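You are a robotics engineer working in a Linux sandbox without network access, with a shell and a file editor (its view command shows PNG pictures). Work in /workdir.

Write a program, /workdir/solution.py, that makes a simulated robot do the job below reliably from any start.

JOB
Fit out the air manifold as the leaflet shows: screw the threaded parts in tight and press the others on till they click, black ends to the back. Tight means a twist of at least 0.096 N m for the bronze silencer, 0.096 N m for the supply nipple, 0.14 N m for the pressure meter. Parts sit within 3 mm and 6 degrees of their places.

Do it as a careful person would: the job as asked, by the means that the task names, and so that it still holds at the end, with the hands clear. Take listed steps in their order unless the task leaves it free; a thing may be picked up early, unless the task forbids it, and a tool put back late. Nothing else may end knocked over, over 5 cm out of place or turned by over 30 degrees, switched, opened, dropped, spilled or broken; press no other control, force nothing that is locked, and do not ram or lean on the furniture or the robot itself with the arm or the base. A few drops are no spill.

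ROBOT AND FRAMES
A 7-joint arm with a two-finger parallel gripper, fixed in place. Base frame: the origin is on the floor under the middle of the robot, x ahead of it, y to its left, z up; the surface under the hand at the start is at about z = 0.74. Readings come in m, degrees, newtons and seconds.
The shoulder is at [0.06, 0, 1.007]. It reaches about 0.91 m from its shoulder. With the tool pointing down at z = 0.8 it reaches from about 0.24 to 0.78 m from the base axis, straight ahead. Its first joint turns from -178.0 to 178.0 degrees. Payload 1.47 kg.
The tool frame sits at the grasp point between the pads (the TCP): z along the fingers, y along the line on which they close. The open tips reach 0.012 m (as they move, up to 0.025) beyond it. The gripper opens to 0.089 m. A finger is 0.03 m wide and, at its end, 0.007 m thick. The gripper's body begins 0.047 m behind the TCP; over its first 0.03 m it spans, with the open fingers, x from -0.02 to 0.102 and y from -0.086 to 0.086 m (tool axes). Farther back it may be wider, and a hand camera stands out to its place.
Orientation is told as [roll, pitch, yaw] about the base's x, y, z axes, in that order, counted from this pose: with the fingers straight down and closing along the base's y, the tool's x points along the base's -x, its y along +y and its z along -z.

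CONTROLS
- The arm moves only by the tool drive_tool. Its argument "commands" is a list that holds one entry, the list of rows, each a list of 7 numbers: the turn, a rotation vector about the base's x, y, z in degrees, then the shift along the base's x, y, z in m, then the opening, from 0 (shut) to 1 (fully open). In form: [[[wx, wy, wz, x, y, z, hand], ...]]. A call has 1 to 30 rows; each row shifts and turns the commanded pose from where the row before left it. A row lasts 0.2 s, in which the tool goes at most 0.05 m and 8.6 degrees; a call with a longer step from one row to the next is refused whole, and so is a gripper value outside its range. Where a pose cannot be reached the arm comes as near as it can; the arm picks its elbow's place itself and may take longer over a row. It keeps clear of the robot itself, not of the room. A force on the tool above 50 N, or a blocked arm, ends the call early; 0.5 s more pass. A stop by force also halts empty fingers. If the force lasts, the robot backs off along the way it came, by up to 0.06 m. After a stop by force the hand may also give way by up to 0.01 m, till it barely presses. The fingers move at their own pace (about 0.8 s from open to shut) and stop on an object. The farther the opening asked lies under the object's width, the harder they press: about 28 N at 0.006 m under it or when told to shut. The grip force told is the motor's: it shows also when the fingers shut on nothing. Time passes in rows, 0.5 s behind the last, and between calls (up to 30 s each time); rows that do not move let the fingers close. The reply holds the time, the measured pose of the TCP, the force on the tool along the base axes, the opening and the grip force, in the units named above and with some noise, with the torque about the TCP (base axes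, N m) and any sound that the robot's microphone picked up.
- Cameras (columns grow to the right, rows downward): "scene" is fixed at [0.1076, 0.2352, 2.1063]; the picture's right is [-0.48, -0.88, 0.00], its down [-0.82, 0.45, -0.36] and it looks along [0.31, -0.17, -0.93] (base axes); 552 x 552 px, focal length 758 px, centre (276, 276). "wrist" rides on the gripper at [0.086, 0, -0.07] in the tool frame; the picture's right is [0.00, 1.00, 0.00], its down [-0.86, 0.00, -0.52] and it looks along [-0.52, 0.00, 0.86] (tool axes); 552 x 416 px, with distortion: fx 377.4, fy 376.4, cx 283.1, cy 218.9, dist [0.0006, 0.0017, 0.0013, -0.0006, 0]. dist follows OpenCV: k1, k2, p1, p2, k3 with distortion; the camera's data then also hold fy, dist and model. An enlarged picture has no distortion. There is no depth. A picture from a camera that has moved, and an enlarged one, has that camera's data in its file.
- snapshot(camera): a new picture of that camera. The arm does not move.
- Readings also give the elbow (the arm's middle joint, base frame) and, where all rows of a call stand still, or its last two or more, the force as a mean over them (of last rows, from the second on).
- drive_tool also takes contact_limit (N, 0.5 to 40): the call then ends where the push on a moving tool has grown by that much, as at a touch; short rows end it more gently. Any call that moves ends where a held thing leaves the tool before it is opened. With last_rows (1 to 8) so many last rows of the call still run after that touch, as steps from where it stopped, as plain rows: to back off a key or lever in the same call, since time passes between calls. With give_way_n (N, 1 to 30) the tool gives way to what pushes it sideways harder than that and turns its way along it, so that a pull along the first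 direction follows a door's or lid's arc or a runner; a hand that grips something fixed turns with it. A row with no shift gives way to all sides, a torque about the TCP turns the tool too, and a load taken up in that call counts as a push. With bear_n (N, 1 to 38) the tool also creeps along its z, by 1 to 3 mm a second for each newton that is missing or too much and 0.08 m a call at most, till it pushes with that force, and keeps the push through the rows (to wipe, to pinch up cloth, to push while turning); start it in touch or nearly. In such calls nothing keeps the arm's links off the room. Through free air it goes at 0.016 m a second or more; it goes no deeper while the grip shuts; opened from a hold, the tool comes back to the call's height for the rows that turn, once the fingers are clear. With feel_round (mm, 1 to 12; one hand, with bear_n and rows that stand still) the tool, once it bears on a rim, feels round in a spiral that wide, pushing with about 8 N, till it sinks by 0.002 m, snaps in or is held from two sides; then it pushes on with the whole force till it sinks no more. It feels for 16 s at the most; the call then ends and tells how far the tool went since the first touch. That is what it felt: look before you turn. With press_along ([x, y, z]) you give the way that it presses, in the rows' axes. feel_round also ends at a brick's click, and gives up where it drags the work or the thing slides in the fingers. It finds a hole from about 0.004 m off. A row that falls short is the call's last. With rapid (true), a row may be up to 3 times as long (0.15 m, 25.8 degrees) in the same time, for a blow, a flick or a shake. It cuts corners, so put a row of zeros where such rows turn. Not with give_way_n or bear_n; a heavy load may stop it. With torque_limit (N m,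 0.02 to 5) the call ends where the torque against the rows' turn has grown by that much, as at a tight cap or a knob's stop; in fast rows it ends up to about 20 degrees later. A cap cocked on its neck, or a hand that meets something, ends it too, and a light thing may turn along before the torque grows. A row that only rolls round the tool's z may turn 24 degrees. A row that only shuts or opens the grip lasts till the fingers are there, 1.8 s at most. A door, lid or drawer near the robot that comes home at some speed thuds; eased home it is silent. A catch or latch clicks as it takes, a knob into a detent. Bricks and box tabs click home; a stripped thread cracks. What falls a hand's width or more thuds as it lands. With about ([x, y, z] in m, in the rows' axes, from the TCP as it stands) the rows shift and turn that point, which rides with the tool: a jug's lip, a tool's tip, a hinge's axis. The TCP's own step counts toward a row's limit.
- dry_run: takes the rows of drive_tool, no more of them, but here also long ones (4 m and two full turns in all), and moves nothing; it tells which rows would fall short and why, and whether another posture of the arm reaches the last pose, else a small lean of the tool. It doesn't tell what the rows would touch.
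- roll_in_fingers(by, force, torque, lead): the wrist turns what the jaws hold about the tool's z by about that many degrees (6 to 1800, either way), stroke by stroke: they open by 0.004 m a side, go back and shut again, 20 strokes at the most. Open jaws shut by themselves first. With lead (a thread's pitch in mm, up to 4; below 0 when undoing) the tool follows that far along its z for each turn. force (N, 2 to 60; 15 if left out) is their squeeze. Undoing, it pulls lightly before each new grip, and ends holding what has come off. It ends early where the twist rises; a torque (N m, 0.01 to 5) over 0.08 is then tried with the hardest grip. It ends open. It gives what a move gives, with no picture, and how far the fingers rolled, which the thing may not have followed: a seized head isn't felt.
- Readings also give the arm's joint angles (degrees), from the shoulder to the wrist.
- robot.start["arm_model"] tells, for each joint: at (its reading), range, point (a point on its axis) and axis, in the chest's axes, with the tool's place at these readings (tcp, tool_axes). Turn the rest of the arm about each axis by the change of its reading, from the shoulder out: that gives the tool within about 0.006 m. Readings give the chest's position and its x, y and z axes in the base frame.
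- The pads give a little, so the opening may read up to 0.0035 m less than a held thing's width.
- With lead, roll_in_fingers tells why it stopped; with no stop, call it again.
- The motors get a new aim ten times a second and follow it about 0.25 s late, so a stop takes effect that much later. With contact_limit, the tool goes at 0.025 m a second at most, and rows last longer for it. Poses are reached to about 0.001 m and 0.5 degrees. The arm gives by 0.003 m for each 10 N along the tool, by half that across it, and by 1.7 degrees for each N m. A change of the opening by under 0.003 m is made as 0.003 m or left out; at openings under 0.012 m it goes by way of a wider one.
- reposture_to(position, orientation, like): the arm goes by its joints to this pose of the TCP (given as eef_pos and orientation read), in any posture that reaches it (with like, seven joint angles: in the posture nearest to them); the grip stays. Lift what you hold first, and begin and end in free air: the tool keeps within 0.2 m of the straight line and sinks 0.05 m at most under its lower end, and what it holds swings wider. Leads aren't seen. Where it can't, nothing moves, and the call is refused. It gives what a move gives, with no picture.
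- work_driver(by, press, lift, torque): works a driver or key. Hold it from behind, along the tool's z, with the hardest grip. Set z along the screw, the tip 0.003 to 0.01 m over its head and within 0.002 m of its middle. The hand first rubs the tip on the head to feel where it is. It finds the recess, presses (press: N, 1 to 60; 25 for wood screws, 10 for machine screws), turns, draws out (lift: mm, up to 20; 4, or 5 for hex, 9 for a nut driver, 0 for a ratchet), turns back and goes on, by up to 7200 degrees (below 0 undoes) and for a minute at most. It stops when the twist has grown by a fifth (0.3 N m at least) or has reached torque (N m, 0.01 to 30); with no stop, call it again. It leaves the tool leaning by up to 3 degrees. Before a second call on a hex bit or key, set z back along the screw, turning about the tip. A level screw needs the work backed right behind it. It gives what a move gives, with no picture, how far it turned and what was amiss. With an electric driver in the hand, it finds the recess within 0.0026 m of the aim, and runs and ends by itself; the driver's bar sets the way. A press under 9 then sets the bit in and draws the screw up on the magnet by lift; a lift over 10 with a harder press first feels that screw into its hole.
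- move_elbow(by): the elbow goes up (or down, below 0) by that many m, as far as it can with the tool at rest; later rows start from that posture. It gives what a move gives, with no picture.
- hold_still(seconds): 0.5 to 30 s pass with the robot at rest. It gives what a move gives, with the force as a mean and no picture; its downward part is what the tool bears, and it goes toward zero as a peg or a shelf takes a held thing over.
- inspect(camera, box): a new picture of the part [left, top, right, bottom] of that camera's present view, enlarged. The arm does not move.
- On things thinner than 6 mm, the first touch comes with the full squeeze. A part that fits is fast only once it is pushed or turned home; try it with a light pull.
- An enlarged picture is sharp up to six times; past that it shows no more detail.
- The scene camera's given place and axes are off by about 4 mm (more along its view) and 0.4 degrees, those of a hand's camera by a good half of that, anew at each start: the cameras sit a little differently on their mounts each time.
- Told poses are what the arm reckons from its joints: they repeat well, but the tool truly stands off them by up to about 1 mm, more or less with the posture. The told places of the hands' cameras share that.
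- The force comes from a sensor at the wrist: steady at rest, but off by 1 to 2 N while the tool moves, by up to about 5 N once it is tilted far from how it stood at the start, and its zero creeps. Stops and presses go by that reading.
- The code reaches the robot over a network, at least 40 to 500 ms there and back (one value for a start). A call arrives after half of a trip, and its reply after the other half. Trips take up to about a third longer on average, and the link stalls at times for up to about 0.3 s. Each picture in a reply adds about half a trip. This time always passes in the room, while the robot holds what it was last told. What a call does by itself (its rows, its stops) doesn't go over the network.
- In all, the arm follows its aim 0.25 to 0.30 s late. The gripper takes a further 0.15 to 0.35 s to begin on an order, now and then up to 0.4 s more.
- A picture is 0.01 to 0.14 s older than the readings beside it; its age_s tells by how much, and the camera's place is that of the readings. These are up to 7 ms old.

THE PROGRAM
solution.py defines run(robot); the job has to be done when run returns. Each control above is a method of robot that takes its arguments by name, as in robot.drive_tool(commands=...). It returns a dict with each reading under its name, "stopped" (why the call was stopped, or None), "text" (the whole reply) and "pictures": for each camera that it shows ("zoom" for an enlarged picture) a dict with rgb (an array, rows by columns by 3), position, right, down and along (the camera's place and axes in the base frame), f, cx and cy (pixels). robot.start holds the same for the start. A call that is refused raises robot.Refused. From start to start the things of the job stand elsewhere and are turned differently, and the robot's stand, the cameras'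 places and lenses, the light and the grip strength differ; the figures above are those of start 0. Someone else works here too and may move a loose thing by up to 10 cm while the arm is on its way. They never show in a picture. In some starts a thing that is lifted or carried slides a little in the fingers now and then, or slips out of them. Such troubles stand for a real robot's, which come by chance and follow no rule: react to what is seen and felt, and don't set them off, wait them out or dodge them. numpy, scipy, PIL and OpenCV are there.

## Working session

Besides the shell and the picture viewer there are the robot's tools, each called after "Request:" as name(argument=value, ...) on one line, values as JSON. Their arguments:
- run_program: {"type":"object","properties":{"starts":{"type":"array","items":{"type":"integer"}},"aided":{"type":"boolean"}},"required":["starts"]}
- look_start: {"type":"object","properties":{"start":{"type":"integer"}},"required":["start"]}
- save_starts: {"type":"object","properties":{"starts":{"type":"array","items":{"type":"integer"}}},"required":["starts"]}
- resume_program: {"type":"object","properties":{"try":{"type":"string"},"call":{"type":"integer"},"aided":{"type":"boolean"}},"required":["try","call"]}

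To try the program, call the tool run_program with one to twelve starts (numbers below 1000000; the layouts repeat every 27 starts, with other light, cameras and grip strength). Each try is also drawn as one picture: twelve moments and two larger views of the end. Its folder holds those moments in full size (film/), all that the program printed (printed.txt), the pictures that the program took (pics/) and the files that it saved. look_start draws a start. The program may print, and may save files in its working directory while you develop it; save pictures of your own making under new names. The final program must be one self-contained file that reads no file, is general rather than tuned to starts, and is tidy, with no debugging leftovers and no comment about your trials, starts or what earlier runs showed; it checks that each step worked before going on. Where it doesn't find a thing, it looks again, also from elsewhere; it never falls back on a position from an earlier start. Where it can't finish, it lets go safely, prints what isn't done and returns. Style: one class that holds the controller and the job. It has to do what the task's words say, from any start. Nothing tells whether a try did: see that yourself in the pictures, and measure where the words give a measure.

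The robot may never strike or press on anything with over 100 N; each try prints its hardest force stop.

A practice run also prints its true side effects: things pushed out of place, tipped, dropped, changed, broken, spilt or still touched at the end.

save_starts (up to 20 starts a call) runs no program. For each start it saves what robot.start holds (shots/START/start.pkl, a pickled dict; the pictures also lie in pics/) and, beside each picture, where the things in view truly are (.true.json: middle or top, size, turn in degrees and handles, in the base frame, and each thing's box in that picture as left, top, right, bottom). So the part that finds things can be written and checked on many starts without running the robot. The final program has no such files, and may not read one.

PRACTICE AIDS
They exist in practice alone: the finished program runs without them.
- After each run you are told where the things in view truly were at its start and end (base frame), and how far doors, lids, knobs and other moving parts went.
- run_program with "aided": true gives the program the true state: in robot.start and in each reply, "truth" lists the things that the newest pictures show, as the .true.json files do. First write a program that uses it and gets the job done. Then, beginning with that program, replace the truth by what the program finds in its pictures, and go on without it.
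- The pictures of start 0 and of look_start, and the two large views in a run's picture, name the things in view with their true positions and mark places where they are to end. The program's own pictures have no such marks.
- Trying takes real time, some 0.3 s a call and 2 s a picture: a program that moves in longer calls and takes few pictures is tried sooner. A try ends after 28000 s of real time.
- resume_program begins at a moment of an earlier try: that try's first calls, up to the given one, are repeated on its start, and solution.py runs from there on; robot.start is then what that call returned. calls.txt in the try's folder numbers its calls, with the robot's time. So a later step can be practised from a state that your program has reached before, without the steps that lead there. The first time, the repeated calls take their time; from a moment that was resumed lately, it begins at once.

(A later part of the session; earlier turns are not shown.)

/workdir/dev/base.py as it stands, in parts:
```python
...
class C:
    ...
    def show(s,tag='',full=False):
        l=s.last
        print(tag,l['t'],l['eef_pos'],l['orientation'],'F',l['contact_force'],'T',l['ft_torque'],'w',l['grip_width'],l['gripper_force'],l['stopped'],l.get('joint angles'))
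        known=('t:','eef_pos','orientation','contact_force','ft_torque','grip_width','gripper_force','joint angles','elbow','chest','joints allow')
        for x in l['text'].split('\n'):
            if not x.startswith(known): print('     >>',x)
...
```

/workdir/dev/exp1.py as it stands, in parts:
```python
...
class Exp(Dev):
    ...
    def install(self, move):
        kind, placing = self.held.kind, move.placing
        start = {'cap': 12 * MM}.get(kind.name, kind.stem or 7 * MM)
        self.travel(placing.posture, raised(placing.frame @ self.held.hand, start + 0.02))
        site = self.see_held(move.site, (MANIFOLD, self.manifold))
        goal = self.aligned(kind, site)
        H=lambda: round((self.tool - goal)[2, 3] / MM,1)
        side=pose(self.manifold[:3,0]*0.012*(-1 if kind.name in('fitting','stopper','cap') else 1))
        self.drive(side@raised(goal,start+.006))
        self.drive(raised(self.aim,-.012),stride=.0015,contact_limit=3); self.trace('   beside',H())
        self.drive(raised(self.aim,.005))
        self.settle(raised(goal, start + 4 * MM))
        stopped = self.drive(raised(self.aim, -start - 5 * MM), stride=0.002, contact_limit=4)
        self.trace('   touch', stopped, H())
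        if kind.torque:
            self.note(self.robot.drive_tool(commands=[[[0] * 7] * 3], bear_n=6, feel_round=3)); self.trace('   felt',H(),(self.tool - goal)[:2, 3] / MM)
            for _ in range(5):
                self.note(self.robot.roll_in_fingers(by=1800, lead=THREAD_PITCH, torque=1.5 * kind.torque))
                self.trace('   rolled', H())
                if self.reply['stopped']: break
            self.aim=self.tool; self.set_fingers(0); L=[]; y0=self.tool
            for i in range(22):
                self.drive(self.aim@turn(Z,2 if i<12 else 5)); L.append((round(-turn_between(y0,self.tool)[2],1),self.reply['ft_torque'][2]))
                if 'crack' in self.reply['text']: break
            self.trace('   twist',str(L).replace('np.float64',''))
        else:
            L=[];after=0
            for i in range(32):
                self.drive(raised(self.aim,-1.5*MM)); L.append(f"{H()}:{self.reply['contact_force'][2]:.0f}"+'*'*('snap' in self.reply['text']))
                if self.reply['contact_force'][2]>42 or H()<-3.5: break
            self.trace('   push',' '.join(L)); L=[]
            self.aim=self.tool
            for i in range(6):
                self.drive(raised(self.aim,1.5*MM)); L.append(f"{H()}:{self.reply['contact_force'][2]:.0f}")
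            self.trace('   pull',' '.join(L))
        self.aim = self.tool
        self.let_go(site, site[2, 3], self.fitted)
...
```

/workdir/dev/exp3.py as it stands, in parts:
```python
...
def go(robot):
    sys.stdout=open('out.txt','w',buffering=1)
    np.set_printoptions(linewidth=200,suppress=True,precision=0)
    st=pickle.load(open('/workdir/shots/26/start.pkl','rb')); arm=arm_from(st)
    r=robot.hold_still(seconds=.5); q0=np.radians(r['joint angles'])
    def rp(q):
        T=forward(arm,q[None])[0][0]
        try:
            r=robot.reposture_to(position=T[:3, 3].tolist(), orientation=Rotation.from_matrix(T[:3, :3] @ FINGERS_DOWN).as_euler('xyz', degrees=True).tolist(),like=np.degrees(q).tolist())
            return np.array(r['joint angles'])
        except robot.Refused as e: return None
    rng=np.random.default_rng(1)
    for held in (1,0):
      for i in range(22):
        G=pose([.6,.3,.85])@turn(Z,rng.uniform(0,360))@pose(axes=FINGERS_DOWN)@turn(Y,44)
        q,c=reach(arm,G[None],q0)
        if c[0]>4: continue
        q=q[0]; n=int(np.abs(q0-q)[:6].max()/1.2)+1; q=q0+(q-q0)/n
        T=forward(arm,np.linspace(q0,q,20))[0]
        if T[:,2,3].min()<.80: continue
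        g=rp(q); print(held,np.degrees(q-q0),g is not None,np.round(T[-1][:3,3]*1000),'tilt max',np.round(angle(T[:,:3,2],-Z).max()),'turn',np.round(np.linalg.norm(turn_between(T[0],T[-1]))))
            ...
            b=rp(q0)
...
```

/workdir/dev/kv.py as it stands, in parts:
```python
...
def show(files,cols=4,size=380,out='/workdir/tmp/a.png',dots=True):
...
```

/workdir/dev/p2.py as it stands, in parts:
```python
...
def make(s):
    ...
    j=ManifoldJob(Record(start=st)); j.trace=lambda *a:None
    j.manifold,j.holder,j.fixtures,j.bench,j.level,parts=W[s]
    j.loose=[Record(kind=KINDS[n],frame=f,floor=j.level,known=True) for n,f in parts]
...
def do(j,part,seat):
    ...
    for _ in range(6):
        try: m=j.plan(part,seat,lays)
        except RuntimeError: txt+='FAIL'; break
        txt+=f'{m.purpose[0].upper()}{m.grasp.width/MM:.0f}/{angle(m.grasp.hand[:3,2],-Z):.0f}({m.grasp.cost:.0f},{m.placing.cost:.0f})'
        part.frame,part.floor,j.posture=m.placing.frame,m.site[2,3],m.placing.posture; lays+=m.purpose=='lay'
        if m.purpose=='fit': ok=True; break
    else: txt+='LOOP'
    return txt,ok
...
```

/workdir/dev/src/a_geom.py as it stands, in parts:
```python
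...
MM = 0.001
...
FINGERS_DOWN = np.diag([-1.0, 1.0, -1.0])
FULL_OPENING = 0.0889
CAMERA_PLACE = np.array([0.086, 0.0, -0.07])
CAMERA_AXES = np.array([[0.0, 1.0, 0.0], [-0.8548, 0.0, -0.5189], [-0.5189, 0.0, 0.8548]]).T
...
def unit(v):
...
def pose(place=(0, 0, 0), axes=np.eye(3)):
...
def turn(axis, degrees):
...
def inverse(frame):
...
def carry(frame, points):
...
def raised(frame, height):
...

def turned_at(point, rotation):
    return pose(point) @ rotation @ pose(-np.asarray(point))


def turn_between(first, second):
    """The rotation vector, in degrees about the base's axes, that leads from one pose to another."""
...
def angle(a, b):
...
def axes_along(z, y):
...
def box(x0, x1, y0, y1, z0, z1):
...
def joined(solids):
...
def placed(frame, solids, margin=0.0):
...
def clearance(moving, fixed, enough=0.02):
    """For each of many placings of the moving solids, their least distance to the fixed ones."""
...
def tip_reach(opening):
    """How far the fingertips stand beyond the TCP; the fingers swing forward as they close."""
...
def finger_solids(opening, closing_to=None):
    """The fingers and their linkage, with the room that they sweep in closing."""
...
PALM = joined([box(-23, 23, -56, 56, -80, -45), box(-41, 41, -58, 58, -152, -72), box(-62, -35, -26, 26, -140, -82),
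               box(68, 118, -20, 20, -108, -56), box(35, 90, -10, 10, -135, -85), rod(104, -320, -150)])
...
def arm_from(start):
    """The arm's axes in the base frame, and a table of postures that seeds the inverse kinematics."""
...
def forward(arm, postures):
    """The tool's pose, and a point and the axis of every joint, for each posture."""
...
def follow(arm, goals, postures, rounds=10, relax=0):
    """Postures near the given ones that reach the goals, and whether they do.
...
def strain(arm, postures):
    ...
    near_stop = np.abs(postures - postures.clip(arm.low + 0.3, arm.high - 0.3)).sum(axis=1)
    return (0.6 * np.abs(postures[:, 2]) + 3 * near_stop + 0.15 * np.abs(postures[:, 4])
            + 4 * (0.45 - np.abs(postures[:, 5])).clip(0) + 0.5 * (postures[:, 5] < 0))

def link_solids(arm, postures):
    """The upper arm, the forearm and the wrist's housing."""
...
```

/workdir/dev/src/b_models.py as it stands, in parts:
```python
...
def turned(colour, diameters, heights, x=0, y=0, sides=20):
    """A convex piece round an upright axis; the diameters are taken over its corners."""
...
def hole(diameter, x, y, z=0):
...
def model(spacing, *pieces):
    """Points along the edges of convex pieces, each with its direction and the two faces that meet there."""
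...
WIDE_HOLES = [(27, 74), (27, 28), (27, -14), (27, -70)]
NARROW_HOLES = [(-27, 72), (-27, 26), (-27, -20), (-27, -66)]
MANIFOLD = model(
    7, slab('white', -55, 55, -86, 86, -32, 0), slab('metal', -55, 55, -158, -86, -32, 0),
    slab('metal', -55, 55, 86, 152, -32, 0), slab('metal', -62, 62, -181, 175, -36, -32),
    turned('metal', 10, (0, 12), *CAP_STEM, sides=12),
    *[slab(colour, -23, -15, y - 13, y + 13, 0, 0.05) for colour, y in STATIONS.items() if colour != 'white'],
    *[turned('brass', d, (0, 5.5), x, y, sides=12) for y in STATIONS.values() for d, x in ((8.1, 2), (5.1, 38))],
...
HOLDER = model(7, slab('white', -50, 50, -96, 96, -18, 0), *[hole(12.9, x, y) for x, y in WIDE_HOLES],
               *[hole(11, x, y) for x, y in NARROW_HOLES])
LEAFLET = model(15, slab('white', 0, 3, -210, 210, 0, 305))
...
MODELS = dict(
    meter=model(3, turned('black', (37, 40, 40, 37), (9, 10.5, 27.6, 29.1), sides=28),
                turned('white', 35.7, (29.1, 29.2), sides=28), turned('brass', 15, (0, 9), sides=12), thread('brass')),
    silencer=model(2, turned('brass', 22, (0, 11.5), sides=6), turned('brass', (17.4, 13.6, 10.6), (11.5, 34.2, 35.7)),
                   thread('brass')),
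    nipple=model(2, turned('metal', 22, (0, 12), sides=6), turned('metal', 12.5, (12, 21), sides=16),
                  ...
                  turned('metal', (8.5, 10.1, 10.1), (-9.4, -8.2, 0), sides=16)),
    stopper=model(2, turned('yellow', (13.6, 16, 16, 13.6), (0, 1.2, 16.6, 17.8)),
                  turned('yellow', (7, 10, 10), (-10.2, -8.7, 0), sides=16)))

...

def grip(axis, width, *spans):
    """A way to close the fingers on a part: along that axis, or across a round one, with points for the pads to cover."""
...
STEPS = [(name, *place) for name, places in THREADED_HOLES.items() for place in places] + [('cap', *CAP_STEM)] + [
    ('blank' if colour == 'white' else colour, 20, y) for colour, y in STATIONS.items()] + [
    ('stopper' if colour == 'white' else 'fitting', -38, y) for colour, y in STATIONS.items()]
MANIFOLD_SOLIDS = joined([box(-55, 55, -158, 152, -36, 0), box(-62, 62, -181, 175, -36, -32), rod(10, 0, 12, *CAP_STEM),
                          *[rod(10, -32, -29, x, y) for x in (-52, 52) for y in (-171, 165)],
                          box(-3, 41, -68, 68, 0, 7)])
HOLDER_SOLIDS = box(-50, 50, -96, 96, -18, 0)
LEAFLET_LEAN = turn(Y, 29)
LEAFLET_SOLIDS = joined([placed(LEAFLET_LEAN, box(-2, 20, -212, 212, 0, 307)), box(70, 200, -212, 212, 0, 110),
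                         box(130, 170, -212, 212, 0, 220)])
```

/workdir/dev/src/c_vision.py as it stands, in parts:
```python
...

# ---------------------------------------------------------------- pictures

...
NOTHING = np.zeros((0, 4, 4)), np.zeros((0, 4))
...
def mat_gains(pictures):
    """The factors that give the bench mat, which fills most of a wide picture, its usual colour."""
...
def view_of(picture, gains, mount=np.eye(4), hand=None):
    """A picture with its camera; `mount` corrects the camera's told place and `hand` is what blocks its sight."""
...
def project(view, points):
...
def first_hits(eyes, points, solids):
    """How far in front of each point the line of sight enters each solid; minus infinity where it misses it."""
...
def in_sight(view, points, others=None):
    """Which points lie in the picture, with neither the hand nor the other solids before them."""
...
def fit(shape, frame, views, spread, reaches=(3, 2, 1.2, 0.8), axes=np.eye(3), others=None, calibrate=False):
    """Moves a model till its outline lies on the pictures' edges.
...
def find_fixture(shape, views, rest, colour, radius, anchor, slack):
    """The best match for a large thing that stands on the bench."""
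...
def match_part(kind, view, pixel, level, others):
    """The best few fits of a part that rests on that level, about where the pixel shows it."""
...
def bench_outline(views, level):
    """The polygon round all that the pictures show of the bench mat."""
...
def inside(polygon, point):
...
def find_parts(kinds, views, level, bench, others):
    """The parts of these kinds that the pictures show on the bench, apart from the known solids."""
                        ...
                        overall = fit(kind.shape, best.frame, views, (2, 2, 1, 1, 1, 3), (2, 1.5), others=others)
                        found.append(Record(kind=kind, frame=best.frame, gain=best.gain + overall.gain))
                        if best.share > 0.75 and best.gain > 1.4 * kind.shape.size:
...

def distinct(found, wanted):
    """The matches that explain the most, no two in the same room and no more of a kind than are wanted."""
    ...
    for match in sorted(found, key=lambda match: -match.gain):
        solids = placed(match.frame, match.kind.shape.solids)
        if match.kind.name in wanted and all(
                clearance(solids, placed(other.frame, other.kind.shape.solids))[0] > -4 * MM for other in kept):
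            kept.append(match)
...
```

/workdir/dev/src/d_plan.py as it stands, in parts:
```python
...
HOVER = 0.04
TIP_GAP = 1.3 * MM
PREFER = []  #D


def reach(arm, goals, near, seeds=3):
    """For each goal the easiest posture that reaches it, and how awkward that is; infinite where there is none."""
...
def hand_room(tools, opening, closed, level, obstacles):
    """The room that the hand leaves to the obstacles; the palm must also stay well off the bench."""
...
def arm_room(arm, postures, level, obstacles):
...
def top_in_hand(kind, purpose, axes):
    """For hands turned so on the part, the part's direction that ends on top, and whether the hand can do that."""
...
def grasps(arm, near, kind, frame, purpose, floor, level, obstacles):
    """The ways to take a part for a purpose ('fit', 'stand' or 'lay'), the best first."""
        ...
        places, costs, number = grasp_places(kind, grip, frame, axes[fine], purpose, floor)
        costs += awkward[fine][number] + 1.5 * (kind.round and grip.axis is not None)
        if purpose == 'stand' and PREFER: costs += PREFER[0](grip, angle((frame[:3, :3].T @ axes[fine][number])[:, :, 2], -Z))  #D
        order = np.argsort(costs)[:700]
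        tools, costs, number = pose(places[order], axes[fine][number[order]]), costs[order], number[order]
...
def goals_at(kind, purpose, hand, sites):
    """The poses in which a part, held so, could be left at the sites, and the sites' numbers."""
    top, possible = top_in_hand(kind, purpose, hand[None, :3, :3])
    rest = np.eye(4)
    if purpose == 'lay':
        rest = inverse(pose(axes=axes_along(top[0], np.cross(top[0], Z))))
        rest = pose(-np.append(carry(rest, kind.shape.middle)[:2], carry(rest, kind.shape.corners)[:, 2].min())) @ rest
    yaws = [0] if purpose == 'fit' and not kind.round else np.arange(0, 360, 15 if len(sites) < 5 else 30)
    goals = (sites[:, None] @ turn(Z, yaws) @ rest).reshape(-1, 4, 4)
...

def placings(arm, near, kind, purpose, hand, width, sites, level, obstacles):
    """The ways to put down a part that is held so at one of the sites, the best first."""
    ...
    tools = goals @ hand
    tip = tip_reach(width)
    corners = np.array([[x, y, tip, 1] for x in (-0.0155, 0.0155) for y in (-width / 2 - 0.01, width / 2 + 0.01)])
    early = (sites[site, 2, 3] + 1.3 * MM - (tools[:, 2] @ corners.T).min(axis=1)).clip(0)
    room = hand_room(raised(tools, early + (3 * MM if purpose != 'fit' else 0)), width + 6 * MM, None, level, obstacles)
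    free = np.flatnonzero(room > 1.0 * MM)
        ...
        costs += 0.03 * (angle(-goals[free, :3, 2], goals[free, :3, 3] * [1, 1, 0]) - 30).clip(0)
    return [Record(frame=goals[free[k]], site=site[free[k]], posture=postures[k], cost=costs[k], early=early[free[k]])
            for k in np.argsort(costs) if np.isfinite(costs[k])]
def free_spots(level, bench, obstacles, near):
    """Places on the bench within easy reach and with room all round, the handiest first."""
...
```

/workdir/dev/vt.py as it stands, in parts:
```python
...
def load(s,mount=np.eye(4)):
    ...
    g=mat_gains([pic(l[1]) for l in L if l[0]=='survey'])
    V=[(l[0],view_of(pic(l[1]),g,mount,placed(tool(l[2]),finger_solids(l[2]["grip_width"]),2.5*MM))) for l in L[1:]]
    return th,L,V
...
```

View /workdir/tmp/a.png

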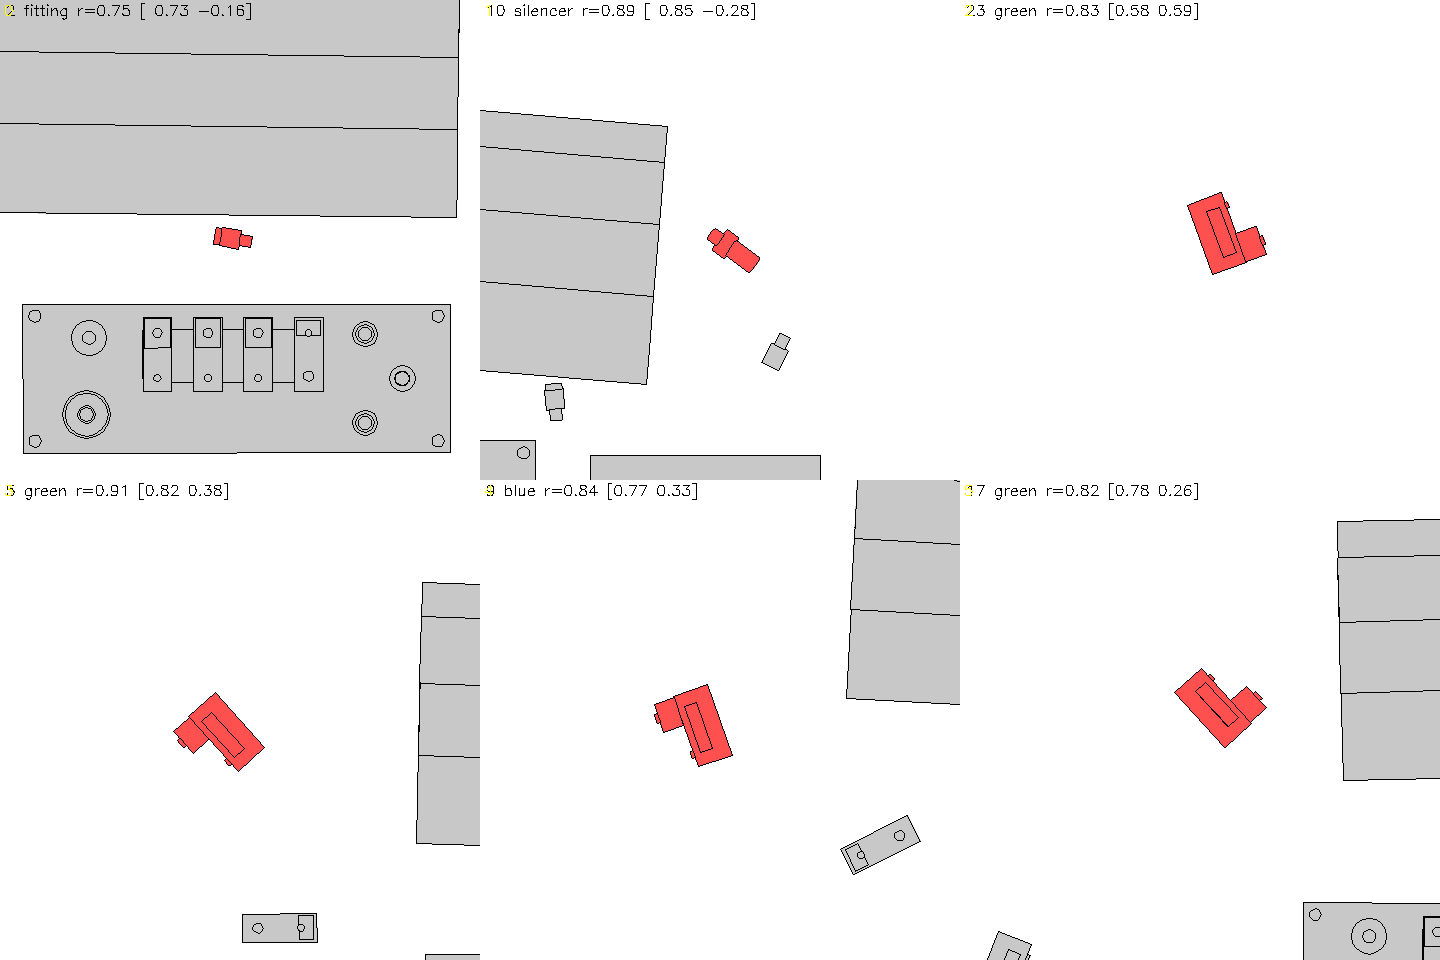

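```bash
cd /workdir/dev/src; cp -r . ../src_old3; python - <<'E'
import re
def sub(f,a,b,n=1):
    s=open(f).read(); assert s.count(a)>=1,(f,a); open(f,'w').write(s.replace(a,b)) 
# geometry
sub('a_geom.py',"""    return (0.6 * np.abs(postures[:, 2]) + 3 * near_stop + 0.15 * np.abs(postures[:, 4])
""","""    return (0.6 * np.abs(postures[:, 2]) + 3 * near_stop + 0.15 * np.abs(postures[:, 4]) + 2 * (1 - postures[:, 3]).clip(0)
""")
sub('a_geom.py',"""def turned_at(point, rotation):
    return pose(point) @ rotation @ pose(-np.asarray(point))


""","")
# models
sub('b_models.py',"""    stopper=model(2, turned('yellow', (13.6, 16, 16, 13.6), (0, 1.2, 16.6, 17.8)),
                  turned('yellow', (7""","""    stopper=model(2, turned('brass', (13.6, 16, 16, 13.6), (0, 1.2, 16.6, 17.8)),
                  turned('brass', (7""")
s=open('b_models.py').read()
a=s.index('def grip(axis'); b=s.index('STEPS = ')
s=s[:a]+'''def grip(axis, width, *spans, charge=0):
    """A way to close the fingers on a part: along that axis, or across a round one, with points for the pads to cover."""
    lines = [np.linspace(low, high, 1 if low == high else 5 if axis is not None else 8) for low, high in spans]
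    points = np.array(np.meshgrid(*lines)).reshape(3, -1).T * MM
    return Record(axis=axis, width=width * MM, points=points, centre=points.mean(axis=0), charge=charge)


def kind_of(name, patch, rests, grips, crown, lead, stem=0, torque=None):
    """A kind of part. `patch` is the colour to look out for, with its radius and its height on the part.

    `crown` is the point to press on, and `lead` how far above its seat the part stands when it misses its hole."""
    shape, (colour, radius, height) = MODELS[name], patch
    rests = raised(np.array(rests), -(np.array(rests)[:, 2, :3] @ shape.corners.T).min(axis=1))
    return Record(name=name, shape=shape, colour=colour, radius=radius * MM, anchor=height * MM * Z, rests=rests,
                  grips=grips, round=grips[0].axis is None, crown=np.array(crown) * MM, lead=lead * MM,
                  stem=stem * MM, torque=torque)


def round_kind(name, patch, tilts, bands, top, stem=0, torque=None):
    """A round part; `bands` maps the diameters by which it can be held to the heights between which they lie."""
    middle = (top - stem) / 2
    grips = [grip(None, diameter, (0, 0), (0, 0), band) for diameter, band in bands.items()]
    grips.append(grip(Z, top + stem, (-3, 3), (-3, 3), (middle, middle), charge=1.5))
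    return kind_of(name, patch, [turn(Y, tilt) @ turn(Z, 30) for tilt in tilts], grips, (0, 0, top), stem or 12, stem, torque)


def block_kind(name, patch, height, crown, tallest, more_rests=()):
    """A valve or the blanking plate; `tallest` tells how high it is at its black end."""
    rests = [turn(X, roll) for roll in (0, 90, -90, 180)] + [turn(Y, 90), turn(Y, -90), *more_rests]
    grips = [grip(Y, 24, (-14, 14), (0, 0), (3, height - 3)), grip(X, 62, (0, 0), (-9, 9), (3, height - 3)),
             grip(Z, tallest, (12, 22), (-4, 4), (tallest / 2, tallest / 2), charge=1.5)]
    return kind_of(name, patch, rests, grips, crown, 7.8)


KINDS = {part.name: part for part in (
    *[block_kind(colour, (colour, 9, 16), 30, (5, 0, 47.6), 50, [turn(Y, -25) @ turn(X, 180)])
      for colour in ('red', 'green', 'blue')],
    round_kind('cap', ('orange', 9, 12), (0, 90, 180), {30: (2, 22)}, 24),
    round_kind('silencer', ('brass', 6, 13), (97, 180), {22: (0.5, 11.5), 16: (18, 34)}, 36, stem=9, torque=0.096),
    round_kind('stopper', ('yellow', 5, 7), (90, 180), {16: (1, 17)}, 18, stem=10),
    round_kind('fitting', ('blue', 2.2, 18), (90, 180), {16: (1, 16)}, 21, stem=10),
    round_kind('meter', ('grey', 11, 19), (0, 53, 90, 180), {40: (10, 28)}, 29, stem=9, torque=0.14),
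    block_kind('blank', ('white', 8, 9), 18, (0, 0, 18), 18),
    round_kind('nipple', ('grey', 4, 9), (90, 180), {22: (0.5, 11.5)}, 35, stem=9, torque=0.096))}

'''+s[b:]
open('b_models.py','w').write(s)
# planning
sub('d_plan.py',"1.5 * (kind.round and grip.axis is not None)","grip.charge")
sub('d_plan.py',"""        if purpose == 'stand' and PREFER: costs += PREFER[0](grip, angle((frame[:3, :3].T @ axes[fine][number])[:, :, 2], -Z))  #D
""","")
sub('d_plan.py',"PREFER = []  #D\n","SHOVE = 0.05\n")
sub('d_plan.py',"""    top, possible = top_in_hand(kind, purpose, hand[None, :3, :3])
    rest = np.eye(4)
    if purpose == 'lay':
        rest = inverse(pose(axes=axes_along(top[0], np.cross(top[0], Z))))
""","""    rest = np.eye(4)
    if purpose == 'lay':
        top = top_in_hand(kind, purpose, hand[None, :3, :3])[0][0]
        rest = inverse(pose(axes=axes_along(top, np.cross(top, Z))))
""")
sub('d_plan.py',"""def placings(arm""",'''def tips_below(tools, width, heights):
    """By how much the hand has to stay above these poses for its fingertips to clear surfaces at those heights."""
    corners = np.array([[x, y, tip_reach(width), 1] for x in (-0.0155, 0.0155) for y in (-width / 2 - 0.01, width / 2 + 0.01)])
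    return (heights + TIP_GAP - (tools[..., 2, :] @ corners.T).min(axis=-1)).clip(0)


def placings(arm''')
sub('d_plan.py',"""    tip = tip_reach(width)
    corners = np.array([[x, y, tip, 1] for x in (-0.0155, 0.0155) for y in (-width / 2 - 0.01, width / 2 + 0.01)])
    early = (sites[site, 2, 3] + 1.3 * MM - (tools[:, 2] @ corners.T).min(axis=1)).clip(0)
""","""    early = tips_below(tools, width, sites[site, 2, 3])
""")
open('d_plan.py','a').write('''

def strokes(arm, near, kind, frame, way, floor, level, obstacles):
    """The ways to push a part in that direction with the shut fingers, the best first."""
    turns = (turn(Z, np.arange(0, 360, 30))[:, None] @ pose(axes=FINGERS_DOWN) @ turn(Y, [0, 15, -15, 30, -30, 45, -45]))
    axes, backs = turns.reshape(-1, 4, 4)[:, :3, :3], np.arange(0.015, 0.08, 0.004)
    tips = np.append(carry(frame, kind.shape.middle)[:2], floor + 3 * MM) + 0.0155 * np.abs(axes[:, 2, :1]) * Z
    tools = pose((tips - tip_reach(0) * axes[:, :, 2])[:, None] - backs[:, None] * way, axes[:, None])
    solids, fingers = placed(frame, kind.shape.solids), finger_solids(0)
    gaps = np.min([clearance(placed(raised(tools, lift), fingers), solids) for lift in (0, 0.015)], axis=0)
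    starts = tools[np.arange(len(axes)), (gaps.reshape(len(axes), -1) > 4 * MM).argmax(axis=1)]
    paths = pose(np.outer(np.linspace(0, SHOVE + 5 * MM, 4), way))[:, None] @ starts
    room = hand_room(paths, 0, None, level, obstacles).reshape(4, -1).min(axis=0)
    postures, costs = reach(arm, raised(starts, HOVER), near)
    fine = (room > 2 * MM) & (arm_room(arm, postures, level + HOVER, obstacles) > 0)
    fine &= follow(arm, paths[0], postures, 4)[1] & follow(arm, paths[-1], postures, 6)[1]
    costs += 300 * (5 * MM - room).clip(0) + np.abs(axes[:, :, 0] @ way) + 2 * np.abs(axes[:, :, 2] @ way)
    return [Record(start=paths[0, k], end=paths[-1, k], posture=postures[k], cost=costs[k])
            for k in np.argsort(costs) if fine[k] and np.isfinite(costs[k])]
''')
E
cat > e_job.py <<'E'
from d_plan import *
import time, pickle  #D
#---


# ---------------------------------------------------------------- the job

SURVEY = [(0.45, -0.36), (0.7, -0.36), (0.68, 0), (0.45, 0), (0.45, 0.36), (0.7, 0.36)]
SEARCH = np.array([(x, y) for x in (0.34, 0.56, 0.78) for y in np.arange(-0.6, 0.61, 0.2)])
THREAD_PITCH = 1.5
MOVES_PER_STEP = 16


class ManifoldJob:
    """Drives the robot through the leaflet's steps. A RuntimeError is a setback, after which the step is taken up anew."""

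    def __init__(self, robot):
        self.robot, self.arm, self.lens = robot, arm_from(robot.start), robot.start['pictures']['wrist']
        self.clicked = False
        self.note(robot.start)
        self.aim, self.opening, self.held = self.tool, FULL_OPENING, None
        self.gains, self.mount, self.level = np.ones(3), np.eye(4), 0.74
        self.fixtures, self.loose, self.fitted, self.failed = NOTHING, [], [], []
        self.manifold = self.holder = self.bench = None

    def trace(self, *words):  #D
        print(f"{self.reply['t']:7.1f}", *[np.round(w, 2).tolist() if isinstance(w, (np.ndarray, float)) else w for w in words])  #D

    def keep(self, tag, view, *items):  #D
        pass  #D

    # ------------------------------------------------------------ moving

    def note(self, reply):
        axes = Rotation.from_euler('xyz', reply['orientation'], degrees=True).as_matrix() @ FINGERS_DOWN
        self.reply, self.tool = reply, pose(reply['eef_pos'], axes)
        self.posture, self.width = np.radians(reply['joint angles']), reply['grip_width']
        self.clicked |= any(line.startswith('heard') and 'snap' in line for line in reply['text'].splitlines())
        known = ('t:', 'eef_pos', 'orientation', 'contact_force', 'ft_torque', 'grip_width', 'gripper_force', 'joint angles', 'elbow', 'chest', 'joints allow', 'mean force', 'stops so far')  #D
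        extra = [line for line in reply['text'].split('\n') if not line.startswith(known) and 'as much as was asked' not in line]  #D
        if extra and reply['t'] > 0: self.trace('   >>', extra, 'F', reply['contact_force'], 'w', reply['grip_width'], 'z', reply['eef_pos'][2])  #D

    def drive(self, *goals, stride=0.025, **options):
        """Moves straight from goal to goal. Returns whether the move was stopped."""
        rows, start, hand = [], self.aim, self.opening / FULL_OPENING
        for goal in goals:
            shift, twist = goal[:3, 3] - start[:3, 3], turn_between(start, goal)
            count = int(max(np.linalg.norm(shift) / stride, np.linalg.norm(twist) / 6)) + 1
            rows += [[*twist / count, *shift / count, hand]] * count + [[0] * 6 + [hand]]
            start = goal
        for first in range(0, len(rows), 30):
            self.note(self.robot.drive_tool(commands=[np.array(rows[first:first + 30]).tolist()], **options))
            if self.reply['stopped']:
                way = unit(goal[:3, 3] - self.aim[:3, 3])
                on_line = pose(way * (way @ (self.tool[:3, 3] - goal[:3, 3]))) @ goal
                self.aim = on_line if 'contact_limit' in options else self.tool
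                break
        else:
            self.aim = goal
        self.check_hold()
        return bool(self.reply['stopped'])

    def rise(self, height=HOVER):
        self.drive(raised(self.aim, height), stride=0.012)

    def lower(self, height, force=3):
        """Feels its way down till the TCP is at that height. Returns whether it touched."""
        return self.drive(raised(self.aim, height - self.aim[2, 3]), stride=0.002, contact_limit=force)

    def bear_down(self, force):
        """Pushes down with that force, feeling round for the way in."""
        still = [[0] * 6 + [float(self.opening / FULL_OPENING)]] * 3
        self.note(self.robot.drive_tool(commands=[still], bear_n=force, feel_round=3, press_along=[0, 0, -1]))
        self.aim = self.tool

    def set_fingers(self, opening):
        self.opening = min(opening, FULL_OPENING)
        self.note(self.robot.drive_tool(commands=[[[0] * 6 + [float(self.opening / FULL_OPENING)]]]))

    def settle(self, goal):
        """Comes to rest at a pose. The joints stick a little, so it comes from one side each time and corrects its aim."""
        run_up, aim = pose(3 * MM * unit(np.cross(Z, goal[:3, 3])) + 5 * MM * Z), goal
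        for _ in range(2):
            self.drive(run_up @ aim, aim)
            miss = ((goal - self.tool) @ [0, 0, 0.03, 1])[:3]
            if np.hypot(*miss[:2]) < 0.25 * MM:
                break
            aim = goal @ inverse(self.tool) @ aim
        if np.linalg.norm(miss) > MM: self.trace('   SETTLED', _ + 1, miss / MM, turn_between(self.tool, goal))  #D

    def obstacles(self, apart=None, margin=1.5 * MM):
        return joined([self.fixtures] + [solids_of(part) for part in self.fitted if part is not apart]
                      + [solids_of(part, margin) for part in self.loose if part is not apart])

    def room(self, postures):
        """How far the arm, the hand and its load stay from all that is known, and from whatever may lie on the bench."""
        hand = [PALM, finger_solids(self.width)]
        if self.held:
            hand.append(placed(inverse(self.held.hand), self.held.kind.shape.solids))
        world = joined([self.obstacles(), box(250, 2000, -2000, 2000, 0, self.level / MM + 30)])
        return np.minimum(clearance(placed(forward(self.arm, postures)[0], joined(hand)), world, 0.03),
                          clearance(link_solids(self.arm, postures), world, 0.03))

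    def route(self, posture):
        """Postures that lead to the given one with room to spare, over the lowest arch that does."""
        ends = np.array([self.posture, posture])
        tools, room = forward(self.arm, ends)[0], self.room(ends)
        arches = [(first, last) for first in (0, 0.04, 0.09, 0.16, 0.27) for last in (0, 0.04, 0.09, 0.16, 0.27)]
        for inward in (0.3, 1.2):
            for lifts in np.array(sorted(arches, key=sum)):
                tops = raised(tools, lifts)
                tops[:, :2, 3] *= 1 - inward * lifts[:, None]
                corners = [ends[0], *follow(self.arm, tops, ends)[0][lifts > 0], ends[1]]
                path = np.concatenate([np.linspace(a, b, int(np.abs(a - b).max() / 0.06) + 6) for a, b in zip(corners, corners[1:])])
                distances = np.linalg.norm(forward(self.arm, path)[0][:, None, :3, 3] - tools[:, :3, 3], axis=2)
                if np.all(self.room(path) > np.minimum(0.025, (room + 0.3 * distances).min(axis=1)) - 2 * MM):
                    return corners
        raise RuntimeError('no free way for the arm')

    def reposture(self, posture, goal):
        """One leg of a route: by the joints, or else with the tool along the same curve."""
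        orientation = Rotation.from_matrix(goal[:3, :3] @ FINGERS_DOWN).as_euler('xyz', degrees=True)
        try:
            self.note(self.robot.reposture_to(position=goal[:3, 3].tolist(), orientation=orientation.tolist(),
                                              like=np.degrees(posture).tolist()))
            self.aim = self.tool if self.reply['stopped'] else goal
        except self.robot.Refused:
            self.trace('   REFUSED', np.degrees(self.posture), np.degrees(posture), goal[:3, 3], orientation, bool(self.held))  #D
            curve = np.linspace(self.posture, posture, int(np.abs(posture - self.posture).max() / 0.25) + 2)
            self.drive(*forward(self.arm, curve)[0][1:-1], goal)
        if np.abs(self.posture - posture).max() > 0.35: self.trace('   POSTURE OFF', np.degrees(posture), np.degrees(self.posture - posture))  #D
        self.check_hold()
        if self.reply['stopped'] or np.linalg.norm((self.tool - goal)[:3, 3]) > 0.02:
            raise RuntimeError('the arm was stopped on its way')

    def travel(self, posture, goal):
        """Goes to a pose, in that posture."""
        corners = self.route(posture)
        stops = np.concatenate([np.linspace(a, b, int(np.abs(a - b)[:6].max() / 1.2) + 2)[1:] for a, b in zip(corners, corners[1:])])
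        for stop, tool in zip(stops, [*forward(self.arm, stops)[0][:-1], goal]):
            self.reposture(stop, tool)
        self.note(self.robot.hold_still(seconds=0.5))
        self.check_hold()

    def check_hold(self):
        if self.held and self.width < self.held.width - 8 * MM:
            name, self.held = self.held.kind.name, None
            raise RuntimeError(f'the {name} slipped out of the fingers')

    # ------------------------------------------------------------ looking

    def face(self, target, distance, tilts=(15, 30), away=None, above=0):
        """Points the wrist camera at a target, if possible from another side than `away`.

        The target shows `above` degrees over the picture's middle, where the fingers don't hide it."""
        tilt, side, roll = np.array(np.meshgrid(tilts, np.arange(0, 360, 45), np.arange(0, 360, 45))).reshape(3, -1)
        aspects = pose(target) @ turn(Z, side) @ turn(Y, tilt) @ turn(Z, roll)
        for stretch in (1, 1.4):
            sights = aspects @ pose(stretch * distance * Z, FINGERS_DOWN)
            goals = sights @ turn(X, -above) @ inverse(pose(CAMERA_PLACE, CAMERA_AXES))
            postures, costs = reach(self.arm, goals, self.posture, 2)
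            costs += 0.2 * np.abs(postures - self.posture).sum(axis=1) + 0.01 * tilt
            if away is not None:
                costs += 0.1 * (40 - angle(sights[:, :3, 2], away)).clip(0)
            costs += 5 * (first_hits(sights[:, :3, 3], np.tile(target + 0.012 * Z, (len(sights), 1)), self.fixtures).max(axis=1) > 0)
            costs[self.room(postures) < 0.02] = np.inf
            best = costs.argmin()
            if np.isfinite(costs[best]):
                self.travel(postures[best], goals[best])
                return sights[best, :3, 2]
        raise RuntimeError('no place to look from')

    def fingers(self):
        return placed(self.tool, finger_solids(self.width + 5 * MM * bool(self.held)), 2.5 * MM)

    def snapshot(self):
        return self.robot.snapshot(camera='wrist')['pictures']['wrist'], self.fingers()

    def views(self, shots):
        return [view_of(picture, self.gains, self.mount, hand) for picture, hand in shots]

    def close_up(self, point, radius):
        """An enlarged view of the room round a point."""
        local = carry(inverse(self.tool @ pose(CAMERA_PLACE, CAMERA_AXES) @ self.mount), point)
        centre = self.lens['f'] * local[:2] / local[2] + [self.lens['cx'], self.lens['cy']]
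        half, size = self.lens['f'] * radius / local[2], np.array(self.lens['rgb'].shape[1::-1])
        corners = np.append((centre - half).clip(0, size - 70), (centre + half).clip(70, size))
        picture = self.robot.inspect(camera='wrist', box=corners.astype(int).tolist())['pictures']['zoom']
        return view_of(picture, self.gains, self.mount, self.fingers())

    def shots_of(self, places, distance):
        shots = []
        for x, y in places:
            try:
                self.face(np.array([x, y, self.level]), distance, (0, 15, 30), above=6)
                shots.append(self.snapshot())
            except RuntimeError:
                continue
        return shots

    def survey(self):
        """Finds the leaflet, the manifold and the holder, corrects the camera's told place, and lists the parts."""
        scene = self.robot.start['pictures']['scene']
        scene = view_of(scene, mat_gains([scene]))
        leaflet = find_fixture(LEAFLET, [scene], raised(LEAFLET_LEAN, self.level), 'white', 0.09, LEAFLET.middle, 0.12)
        self.fixtures = joined([placed(leaflet.frame @ inverse(LEAFLET_LEAN), LEAFLET_SOLIDS, 0.03),
                                box(250, 2000, -2000, 2000, 0, self.level / MM + 60)])
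        shots = []
        for places in (SURVEY, SEARCH):
            shots += self.shots_of(places, 0.42)
            self.gains = mat_gains([picture for picture, _ in shots])
            views = self.views(shots)
            manifold = find_fixture(MANIFOLD, views, pose((self.level + 0.036) * Z), 'green', 4 * MM, np.array([-19, 21, 0]) * MM, 0.01)
            holder = find_fixture(HOLDER, views, pose((self.level + 0.018) * Z), 'white', 35 * MM, np.zeros(3), 0.06)
            self.trace('first', manifold and manifold.share, holder and holder.share)  #D
            if manifold and holder and min(manifold.share, holder.share) > 0.55:
                break
        else:
            raise RuntimeError('the manifold and the holder were not both found')
        close = []
        for fixture in (manifold, holder):
            sight = None
            for _ in range(2):
                sight = self.face(fixture.frame[:3, 3], 0.27, away=sight)
                close.append(self.snapshot())
        manifold = fit(MANIFOLD, manifold.frame, self.views(shots + close), (3, 3, 3, 0.2, 0.2, 1), (3, 2, 1.2, 0.8, 0.8), calibrate=True)
        self.mount, self.manifold, self.level = manifold.mount, manifold.frame, manifold.frame[2, 3] - 0.036
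        views = self.views(shots + close)
        holder = fit(HOLDER, holder.frame, views, (5, 5, 9, 0.2, 0.2, 1), (6, 3, 2, 1.2, 0.8))
        leaflet = fit(LEAFLET, leaflet.frame, views + [scene], (9, 9, 3, 0.3, 0.3, 3), (15, 9, 6, 4))
        self.holder, self.bench = holder.frame, bench_outline(views + [scene], self.level)
        self.fixtures = joined([placed(self.manifold, MANIFOLD_SOLIDS), placed(self.holder, HOLDER_SOLIDS),
                                placed(leaflet.frame @ inverse(LEAFLET_LEAN), LEAFLET_SOLIDS, 6 * MM)])
        self.trace('fixtures', manifold.share, holder.share, leaflet.share, self.manifold[:3, 3] / MM, self.holder[:3, 3] / MM, 'mount', self.mount[:3, 3] / MM)  #D
        self.list_parts(views[:len(shots)])

    def missing(self):
        """The names of the parts whose whereabouts are not known."""
        names = [name for name, _, _ in STEPS]
        for part in self.fitted + self.loose + [self.held] * bool(self.held):
            names.remove(part.kind.name)
        return names

    def list_parts(self, views, on_fixtures=False):
        """Strikes off the parts that the views show to be gone, and adds the missing ones that they show."""
        for part in self.loose:
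            match = fit(part.kind.shape, part.frame, views, (1, 1, 1, 1, 1, 3), (2, 1.5), others=self.obstacles(part, 0))
            if match.share < 0.3 and match.gain < 0:
                self.trace('   gone', part.kind.name, match.share, match.gain / MM)  #D
                self.forget(part)
        kinds, others = [kind for kind in KINDS.values() if kind.name in self.missing()], self.obstacles()
        found = find_parts(kinds, views, self.level, self.bench, others)
        for frame, solids in ((self.manifold, MANIFOLD_SOLIDS), (self.holder, HOLDER_SOLIDS)) * on_fixtures:
            found += find_on_top(kinds, views[0], frame, solids[1][0], others)
        for match in distinct(found, self.missing()):
            self.loose.append(Record(kind=match.kind, frame=match.frame, floor=match.floor, known=False))
            if len(views) == 1: self.trace('   new', match.kind.name, match.frame[:3, 3] / MM, match.gain / match.kind.shape.size)  #D
        if len(views) == 1: self.keep('scan', views[0], *[(part.kind.shape, part.frame) for part in self.loose])  #D
        self.trace('missing', self.missing())  #D

    def scan(self, place, on_fixtures=False):
        views = self.views(self.shots_of([place[:2]], 0.3))
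        if views:
            self.list_parts(views, on_fixtures)

    def forget(self, part):
        self.loose = [other for other in self.loose if other is not part]

    def study(self, part):
        """Finds a part's pose anew in close views from two sides. A part that isn't there is struck off the list."""
        kind, shape, others = part.kind, part.kind.shape, self.obstacles(part, 0)
        middle, sight, views, frames = carry(part.frame, shape.middle), None, [], [part.frame]
        for _ in range(2):
            sight = self.face(middle, 0.21, (15, 30, 45), sight, above=9)
            views.append(self.close_up(middle, 0.6 * shape.size + 0.02))
            pixel = project(views[-1], carry(part.frame, kind.anchor))
            frames += [match.frame for match in match_part(kind, views[-1], pixel, part.floor, others)]
        resting = [fit(shape, frame, views, (3, 3, 0.7, 1, 1, 5), others=others) for frame in frames]
        leaning = [fit(shape, match.frame, views, (5, 5, 5, 15, 15, 10), (4, 3, 2, 1.2, 0.8), others=others) for match in resting]
        resting, leaning = (max(matches, key=lambda match: match.gain) for matches in (resting, leaning))
        best = leaning if leaning.share > resting.share + 0.08 else resting
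        self.trace('study', kind.name, 'shares', resting.share, leaning.share, 'tilt', angle(best.frame[:3, 2], Z), 'at', carry(best.frame, shape.middle) / MM, 'low', (carry(best.frame, shape.corners)[:, 2].min() - part.floor) / MM)  #D
        for view in views: self.keep('study', view, (shape, best.frame))  #D
        part.frame, part.known = best.frame, best.share > 0.42
        if not part.known:
            self.forget(part)
        return part.known

    def known_part(self, kind):
        """A listed part of that kind whose pose is known; the list may shrink as they are looked at."""
        for part in sorted((part for part in self.loose if part.kind is kind), key=lambda part: not part.known):
            if part.known or self.study(part):
                return part
            self.scan(part.frame[:3, 3])
            for found in self.loose:
                if found.kind is kind and np.linalg.norm((found.frame - part.frame)[:3, 3]) < 0.15 and self.study(found):
                    return found
        return None

    def locate(self, kind):
        """A loose part of that kind whose pose is known. One that has gone astray is searched for first."""
        near = self.tool[:2, 3]
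        places = np.concatenate([SEARCH, [self.holder[:2, 3]], carry(self.manifold, [0.09 * Y, -0.09 * Y])[:, :2]])
        for place in places[np.argsort(np.linalg.norm(places - near, axis=1))]:
            if kind.name not in self.missing():
                part = self.known_part(kind)
                if part:
                    return part
            self.scan(place, on_fixtures=True)
        part = self.known_part(kind)
        if not part:
            raise LookupError(f'no {kind.name} was found')
        return part

    # ------------------------------------------------------------ planning

    def sites(self, kind, purpose, obstacles, near):
        """Where a part can be stood up or laid down; places at which that has just failed are left out."""
        if purpose == 'stand' and kind.stem:
            sites = self.holder @ pose(np.pad(WIDE_HOLES if kind.torque else NARROW_HOLES, ((0, 0), (0, 1))) * MM)
        else:
            sites = free_spots(self.level, self.bench, obstacles, near)
        fresh = [all(np.linalg.norm((site - move.site)[:3, 3]) > 0.02 for move in self.failed if move.carried) for site in sites]
        return sites[fresh] if any(fresh) else sites

    def best_placing(self, kind, purpose, hand, width, near, sites, obstacles):
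        """Where to put down a part that is held so, with an eye on the grasp that has to follow."""
        options = placings(self.arm, near, kind, purpose, hand, width, sites, self.level, obstacles)[:10]
        for option in options if purpose != 'fit' else []:
            onward = grasps(self.arm, option.posture, kind, option.frame, 'stand' if purpose == 'lay' else 'fit',
                            option.site[2, 3], self.level, obstacles)
            option.cost += onward[0].cost if onward else 20
            if onward and purpose == 'stand':
                return option
        return min(options, key=lambda option: option.cost, default=None)

    def plan(self, part, seat, lays):
        """The next move for a part: fitting it if it stands, else standing it up, else laying it where that can be done."""
        kind, obstacles, best = part.kind, self.obstacles(part), None
        for purpose, charge in (('fit', 0), ('stand', 4), ('lay', 6 + 4 * lays)):
            options = grasps(self.arm, self.posture, kind, part.frame, purpose, part.floor, self.level, obstacles)
            if not options:
                continue
            for grasp in options:
                grasp.tool = part.frame @ grasp.hand
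                grasp.cost += 3 * sum(np.abs(grasp.tool - move.grasp.tool).max() < 0.25 for move in self.failed)
            sites = seat[None] if purpose == 'fit' else self.sites(kind, purpose, obstacles, part.frame[:3, 3])
            tried = 0
            for grasp in sorted(options, key=lambda grasp: grasp.cost)[:25]:
                if tried == (3 if purpose == 'fit' else 1) or best and charge + grasp.cost > best.cost:
                    break
                placing = self.best_placing(kind, purpose, grasp.hand, grasp.width, grasp.posture, sites, obstacles)
                if placing:
                    tried, cost = tried + 1, charge + grasp.cost + placing.cost
                    if not best or cost < best.cost:
                        best = Record(purpose=purpose, grasp=grasp, placing=placing, site=placing.site, cost=cost, carried=False)
        if best: self.trace('plan', kind.name, best.purpose, 'w', best.grasp.width / MM, 'theta', angle(best.grasp.hand[:3, 2], -Z), 'lean', angle(best.grasp.tool[:3, 2], -Z), 'costs', best.grasp.cost, best.placing.cost, 'early', best.placing.early / MM)  #D
        return best

    def plan_shove(self, part):
        """A stroke that pushes a part to where it can be taken, or at least towards the open."""
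        kind, obstacles, options = part.kind, self.obstacles(part), []
        spots = free_spots(self.level, self.bench, obstacles, part.frame[:3, 3])[:, :3, 3]
        for way in turn(Z, np.arange(0, 360, 30))[:, :3, 0]:
            path = pose(np.outer([0.3, 0.65, 1], SHOVE * way)) @ raised(part.frame, 2 * MM)
            room = clearance(placed(path, kind.shape.solids), obstacles)
            if room.min() < -2 * MM or inside(self.bench, path[-1, :2, 3]) < 0.06:
                continue
            for stroke in strokes(self.arm, self.posture, kind, part.frame, way, part.floor, self.level, obstacles)[:1]:
                stroke.frame = pose(SHOVE * way) @ part.frame
                onward = grasps(self.arm, stroke.posture, kind, stroke.frame, 'lay', part.floor, self.level, obstacles)
                stroke.cost += ((onward[0].cost if onward else 10) - 100 * room[-1]
                                + 40 * np.linalg.norm(spots - stroke.frame[:3, 3], axis=1).min())
                options.append(stroke)
        if not options:
            raise RuntimeError(f'no way to get at the {kind.name}')
        return min(options, key=lambda stroke: stroke.cost)

    # ------------------------------------------------------------ taking up and putting down

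    def shove(self, part):
        stroke = self.plan_shove(part)
        self.trace('shove', part.kind.name, (stroke.frame - part.frame)[:3, 3] / MM, 'lean', angle(stroke.start[:3, 2], -Z), stroke.cost)  #D
        part.known = False
        self.set_fingers(0)
        self.travel(stroke.posture, raised(stroke.start, HOVER))
        if self.drive(stroke.start, stride=0.005, contact_limit=5):
            raise RuntimeError('the hand met something on its way down')
        self.drive(stroke.end, stride=0.004, contact_limit=8)
        self.drive(pose(0.1 * (stroke.start - stroke.end)[:3, 3]) @ self.aim)
        self.rise()
        part.frame = stroke.frame
        self.scan(part.frame[:3, 3])

    def pick(self, part, grasp):
        """Takes a part and lifts it, after a last look from just above."""
        kind, shape, others = part.kind, part.kind.shape, self.obstacles(part, 0)
        part.known = False
        self.set_fingers(grasp.opening)
        self.travel(grasp.posture, raised(grasp.tool, HOVER))
        view = self.close_up(carry(part.frame, shape.middle), 0.6 * shape.size + 0.015)
        match = max((fit(shape, pose(shift) @ part.frame, [view], (2, 2, 0.4, 0.5, 0.5, 4), others=others)
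                     for shift in 4 * MM * np.array([0 * X, X, -X, Y, -Y])), key=lambda match: match.gain)
        self.trace('   hover share', match.share, 'shift', (match.frame - part.frame)[:3, 3] / MM, turn_between(part.frame, match.frame))  #D
        self.keep('hover', view, (shape, match.frame))  #D
        if match.share < 0.42:
            raise RuntimeError(f'the {kind.name} is not where it was')
        goal = match.frame @ grasp.hand
        if kind.round and abs(part.frame[2, 2]) > 0.97:
            goal[:3, :3] = grasp.tool[:3, :3]
        part.frame = match.frame
        self.drive(raised(goal, 0.032))
        if self.drive(goal, stride=0.005, contact_limit=6) and self.tool[2, 3] > goal[2, 3] + 2.5 * MM:
            raise RuntimeError('the hand met something on its way down')
        self.trace('   down', (self.tool - goal)[:3, 3] / MM, bool(self.reply['stopped']), self.reply['contact_force'])  #D
        self.set_fingers(grasp.width - 12 * MM)
        self.trace('   grip', self.width / MM, self.reply['contact_force'])  #D
        if not -5 * MM < self.width - grasp.width < 3 * MM:
            self.set_fingers(grasp.opening)
            raise RuntimeError(f'the fingers missed the {kind.name}')
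        self.forget(part)
        self.held = Record(kind=kind, hand=inverse(part.frame) @ self.tool, width=self.width)
        self.rise()

    def let_go(self):
        """Opens the fingers. Returns the part as it was left."""
        held, self.held = self.held, None
        part = Record(kind=held.kind, frame=self.tool @ inverse(held.hand), floor=self.level, known=False)
        self.set_fingers(self.width + 8 * MM)
        return part

    def put_down(self, purpose, placing):
        """Leaves the held part in a hole of the holder, or on the bench."""
        if purpose == 'stand' and self.held.kind.stem and placing.site[2, 3] > self.level + 0.015:
            frame = self.enter(purpose, placing, (HOLDER, self.holder))
        else:
            frame, goal = placing.frame, placing.frame @ self.held.hand
            self.travel(placing.posture, raised(goal, 0.025))
            self.lower(goal[2, 3] - 4 * MM)
            self.trace('   bench', bool(self.reply['stopped']), (self.tool - goal)[:3, 3] / MM, self.reply['contact_force'])  #D
            if self.tool[2, 3] > goal[2, 3] + 0.013:
                raise RuntimeError('something lies in the way')
        part = self.let_go()
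        part.frame, part.floor, part.known = frame, placing.site[2, 3], True
        self.loose.append(part)
        self.rise()

    def put_aside(self):
        """Leaves the held part wherever that can be done safely."""
        held, obstacles, near = self.held, self.obstacles(), self.tool[:3, 3]
        bench = self.sites(held.kind, 'lay', obstacles, near)
        for purpose, sites in (('stand', self.sites(held.kind, 'stand', obstacles, near)), ('lay', bench),
                               ('stand', raised(bench, held.kind.stem))):
            placing = (top_in_hand(held.kind, purpose, held.hand[None, :3, :3])[1][0]
                       and self.best_placing(held.kind, purpose, held.hand, held.width, self.posture, sites, obstacles))
            if placing:
                self.trace('aside', purpose, placing.site[:3, 3])  #D
                try:
                    return self.put_down(purpose, placing)
                except RuntimeError:
                    self.back_off()
                    if not self.held:
                        raise
        self.drive(pose(bench[0, :3, 3] + 0.12 * Z, self.aim[:3, :3]), contact_limit=8)
        self.lower(self.level)
        self.loose.append(self.let_go())
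        self.rise()

    def back_off(self):
        """Lifts the hand clear of the work."""
        self.rise(np.clip(self.level + 0.12 - self.tool[2, 3], 0, 0.05))

    # ------------------------------------------------------------ finding a hole

    def see_held(self, view, tool):
        """Finds how the part sits in the fingers. One view tells that only across the line of sight."""
        held, shape = self.held, self.held.kind.shape
        frame = tool @ inverse(held.hand)
        axes = axes_along(carry(frame, shape.middle) - view.frame[:3, 3], tool[:3, 1])
        steady = fit(shape, frame, [view], (1.5, 1.5, 0.3, 3, 3, 3), axes=axes)
        slid = max((fit(shape, pose(shift * MM * axes[:, 0]) @ frame, [view], (3, 1.5, 0.7, 3, 12, 4), (4, 3, 2, 1.2, 0.8), axes=axes)
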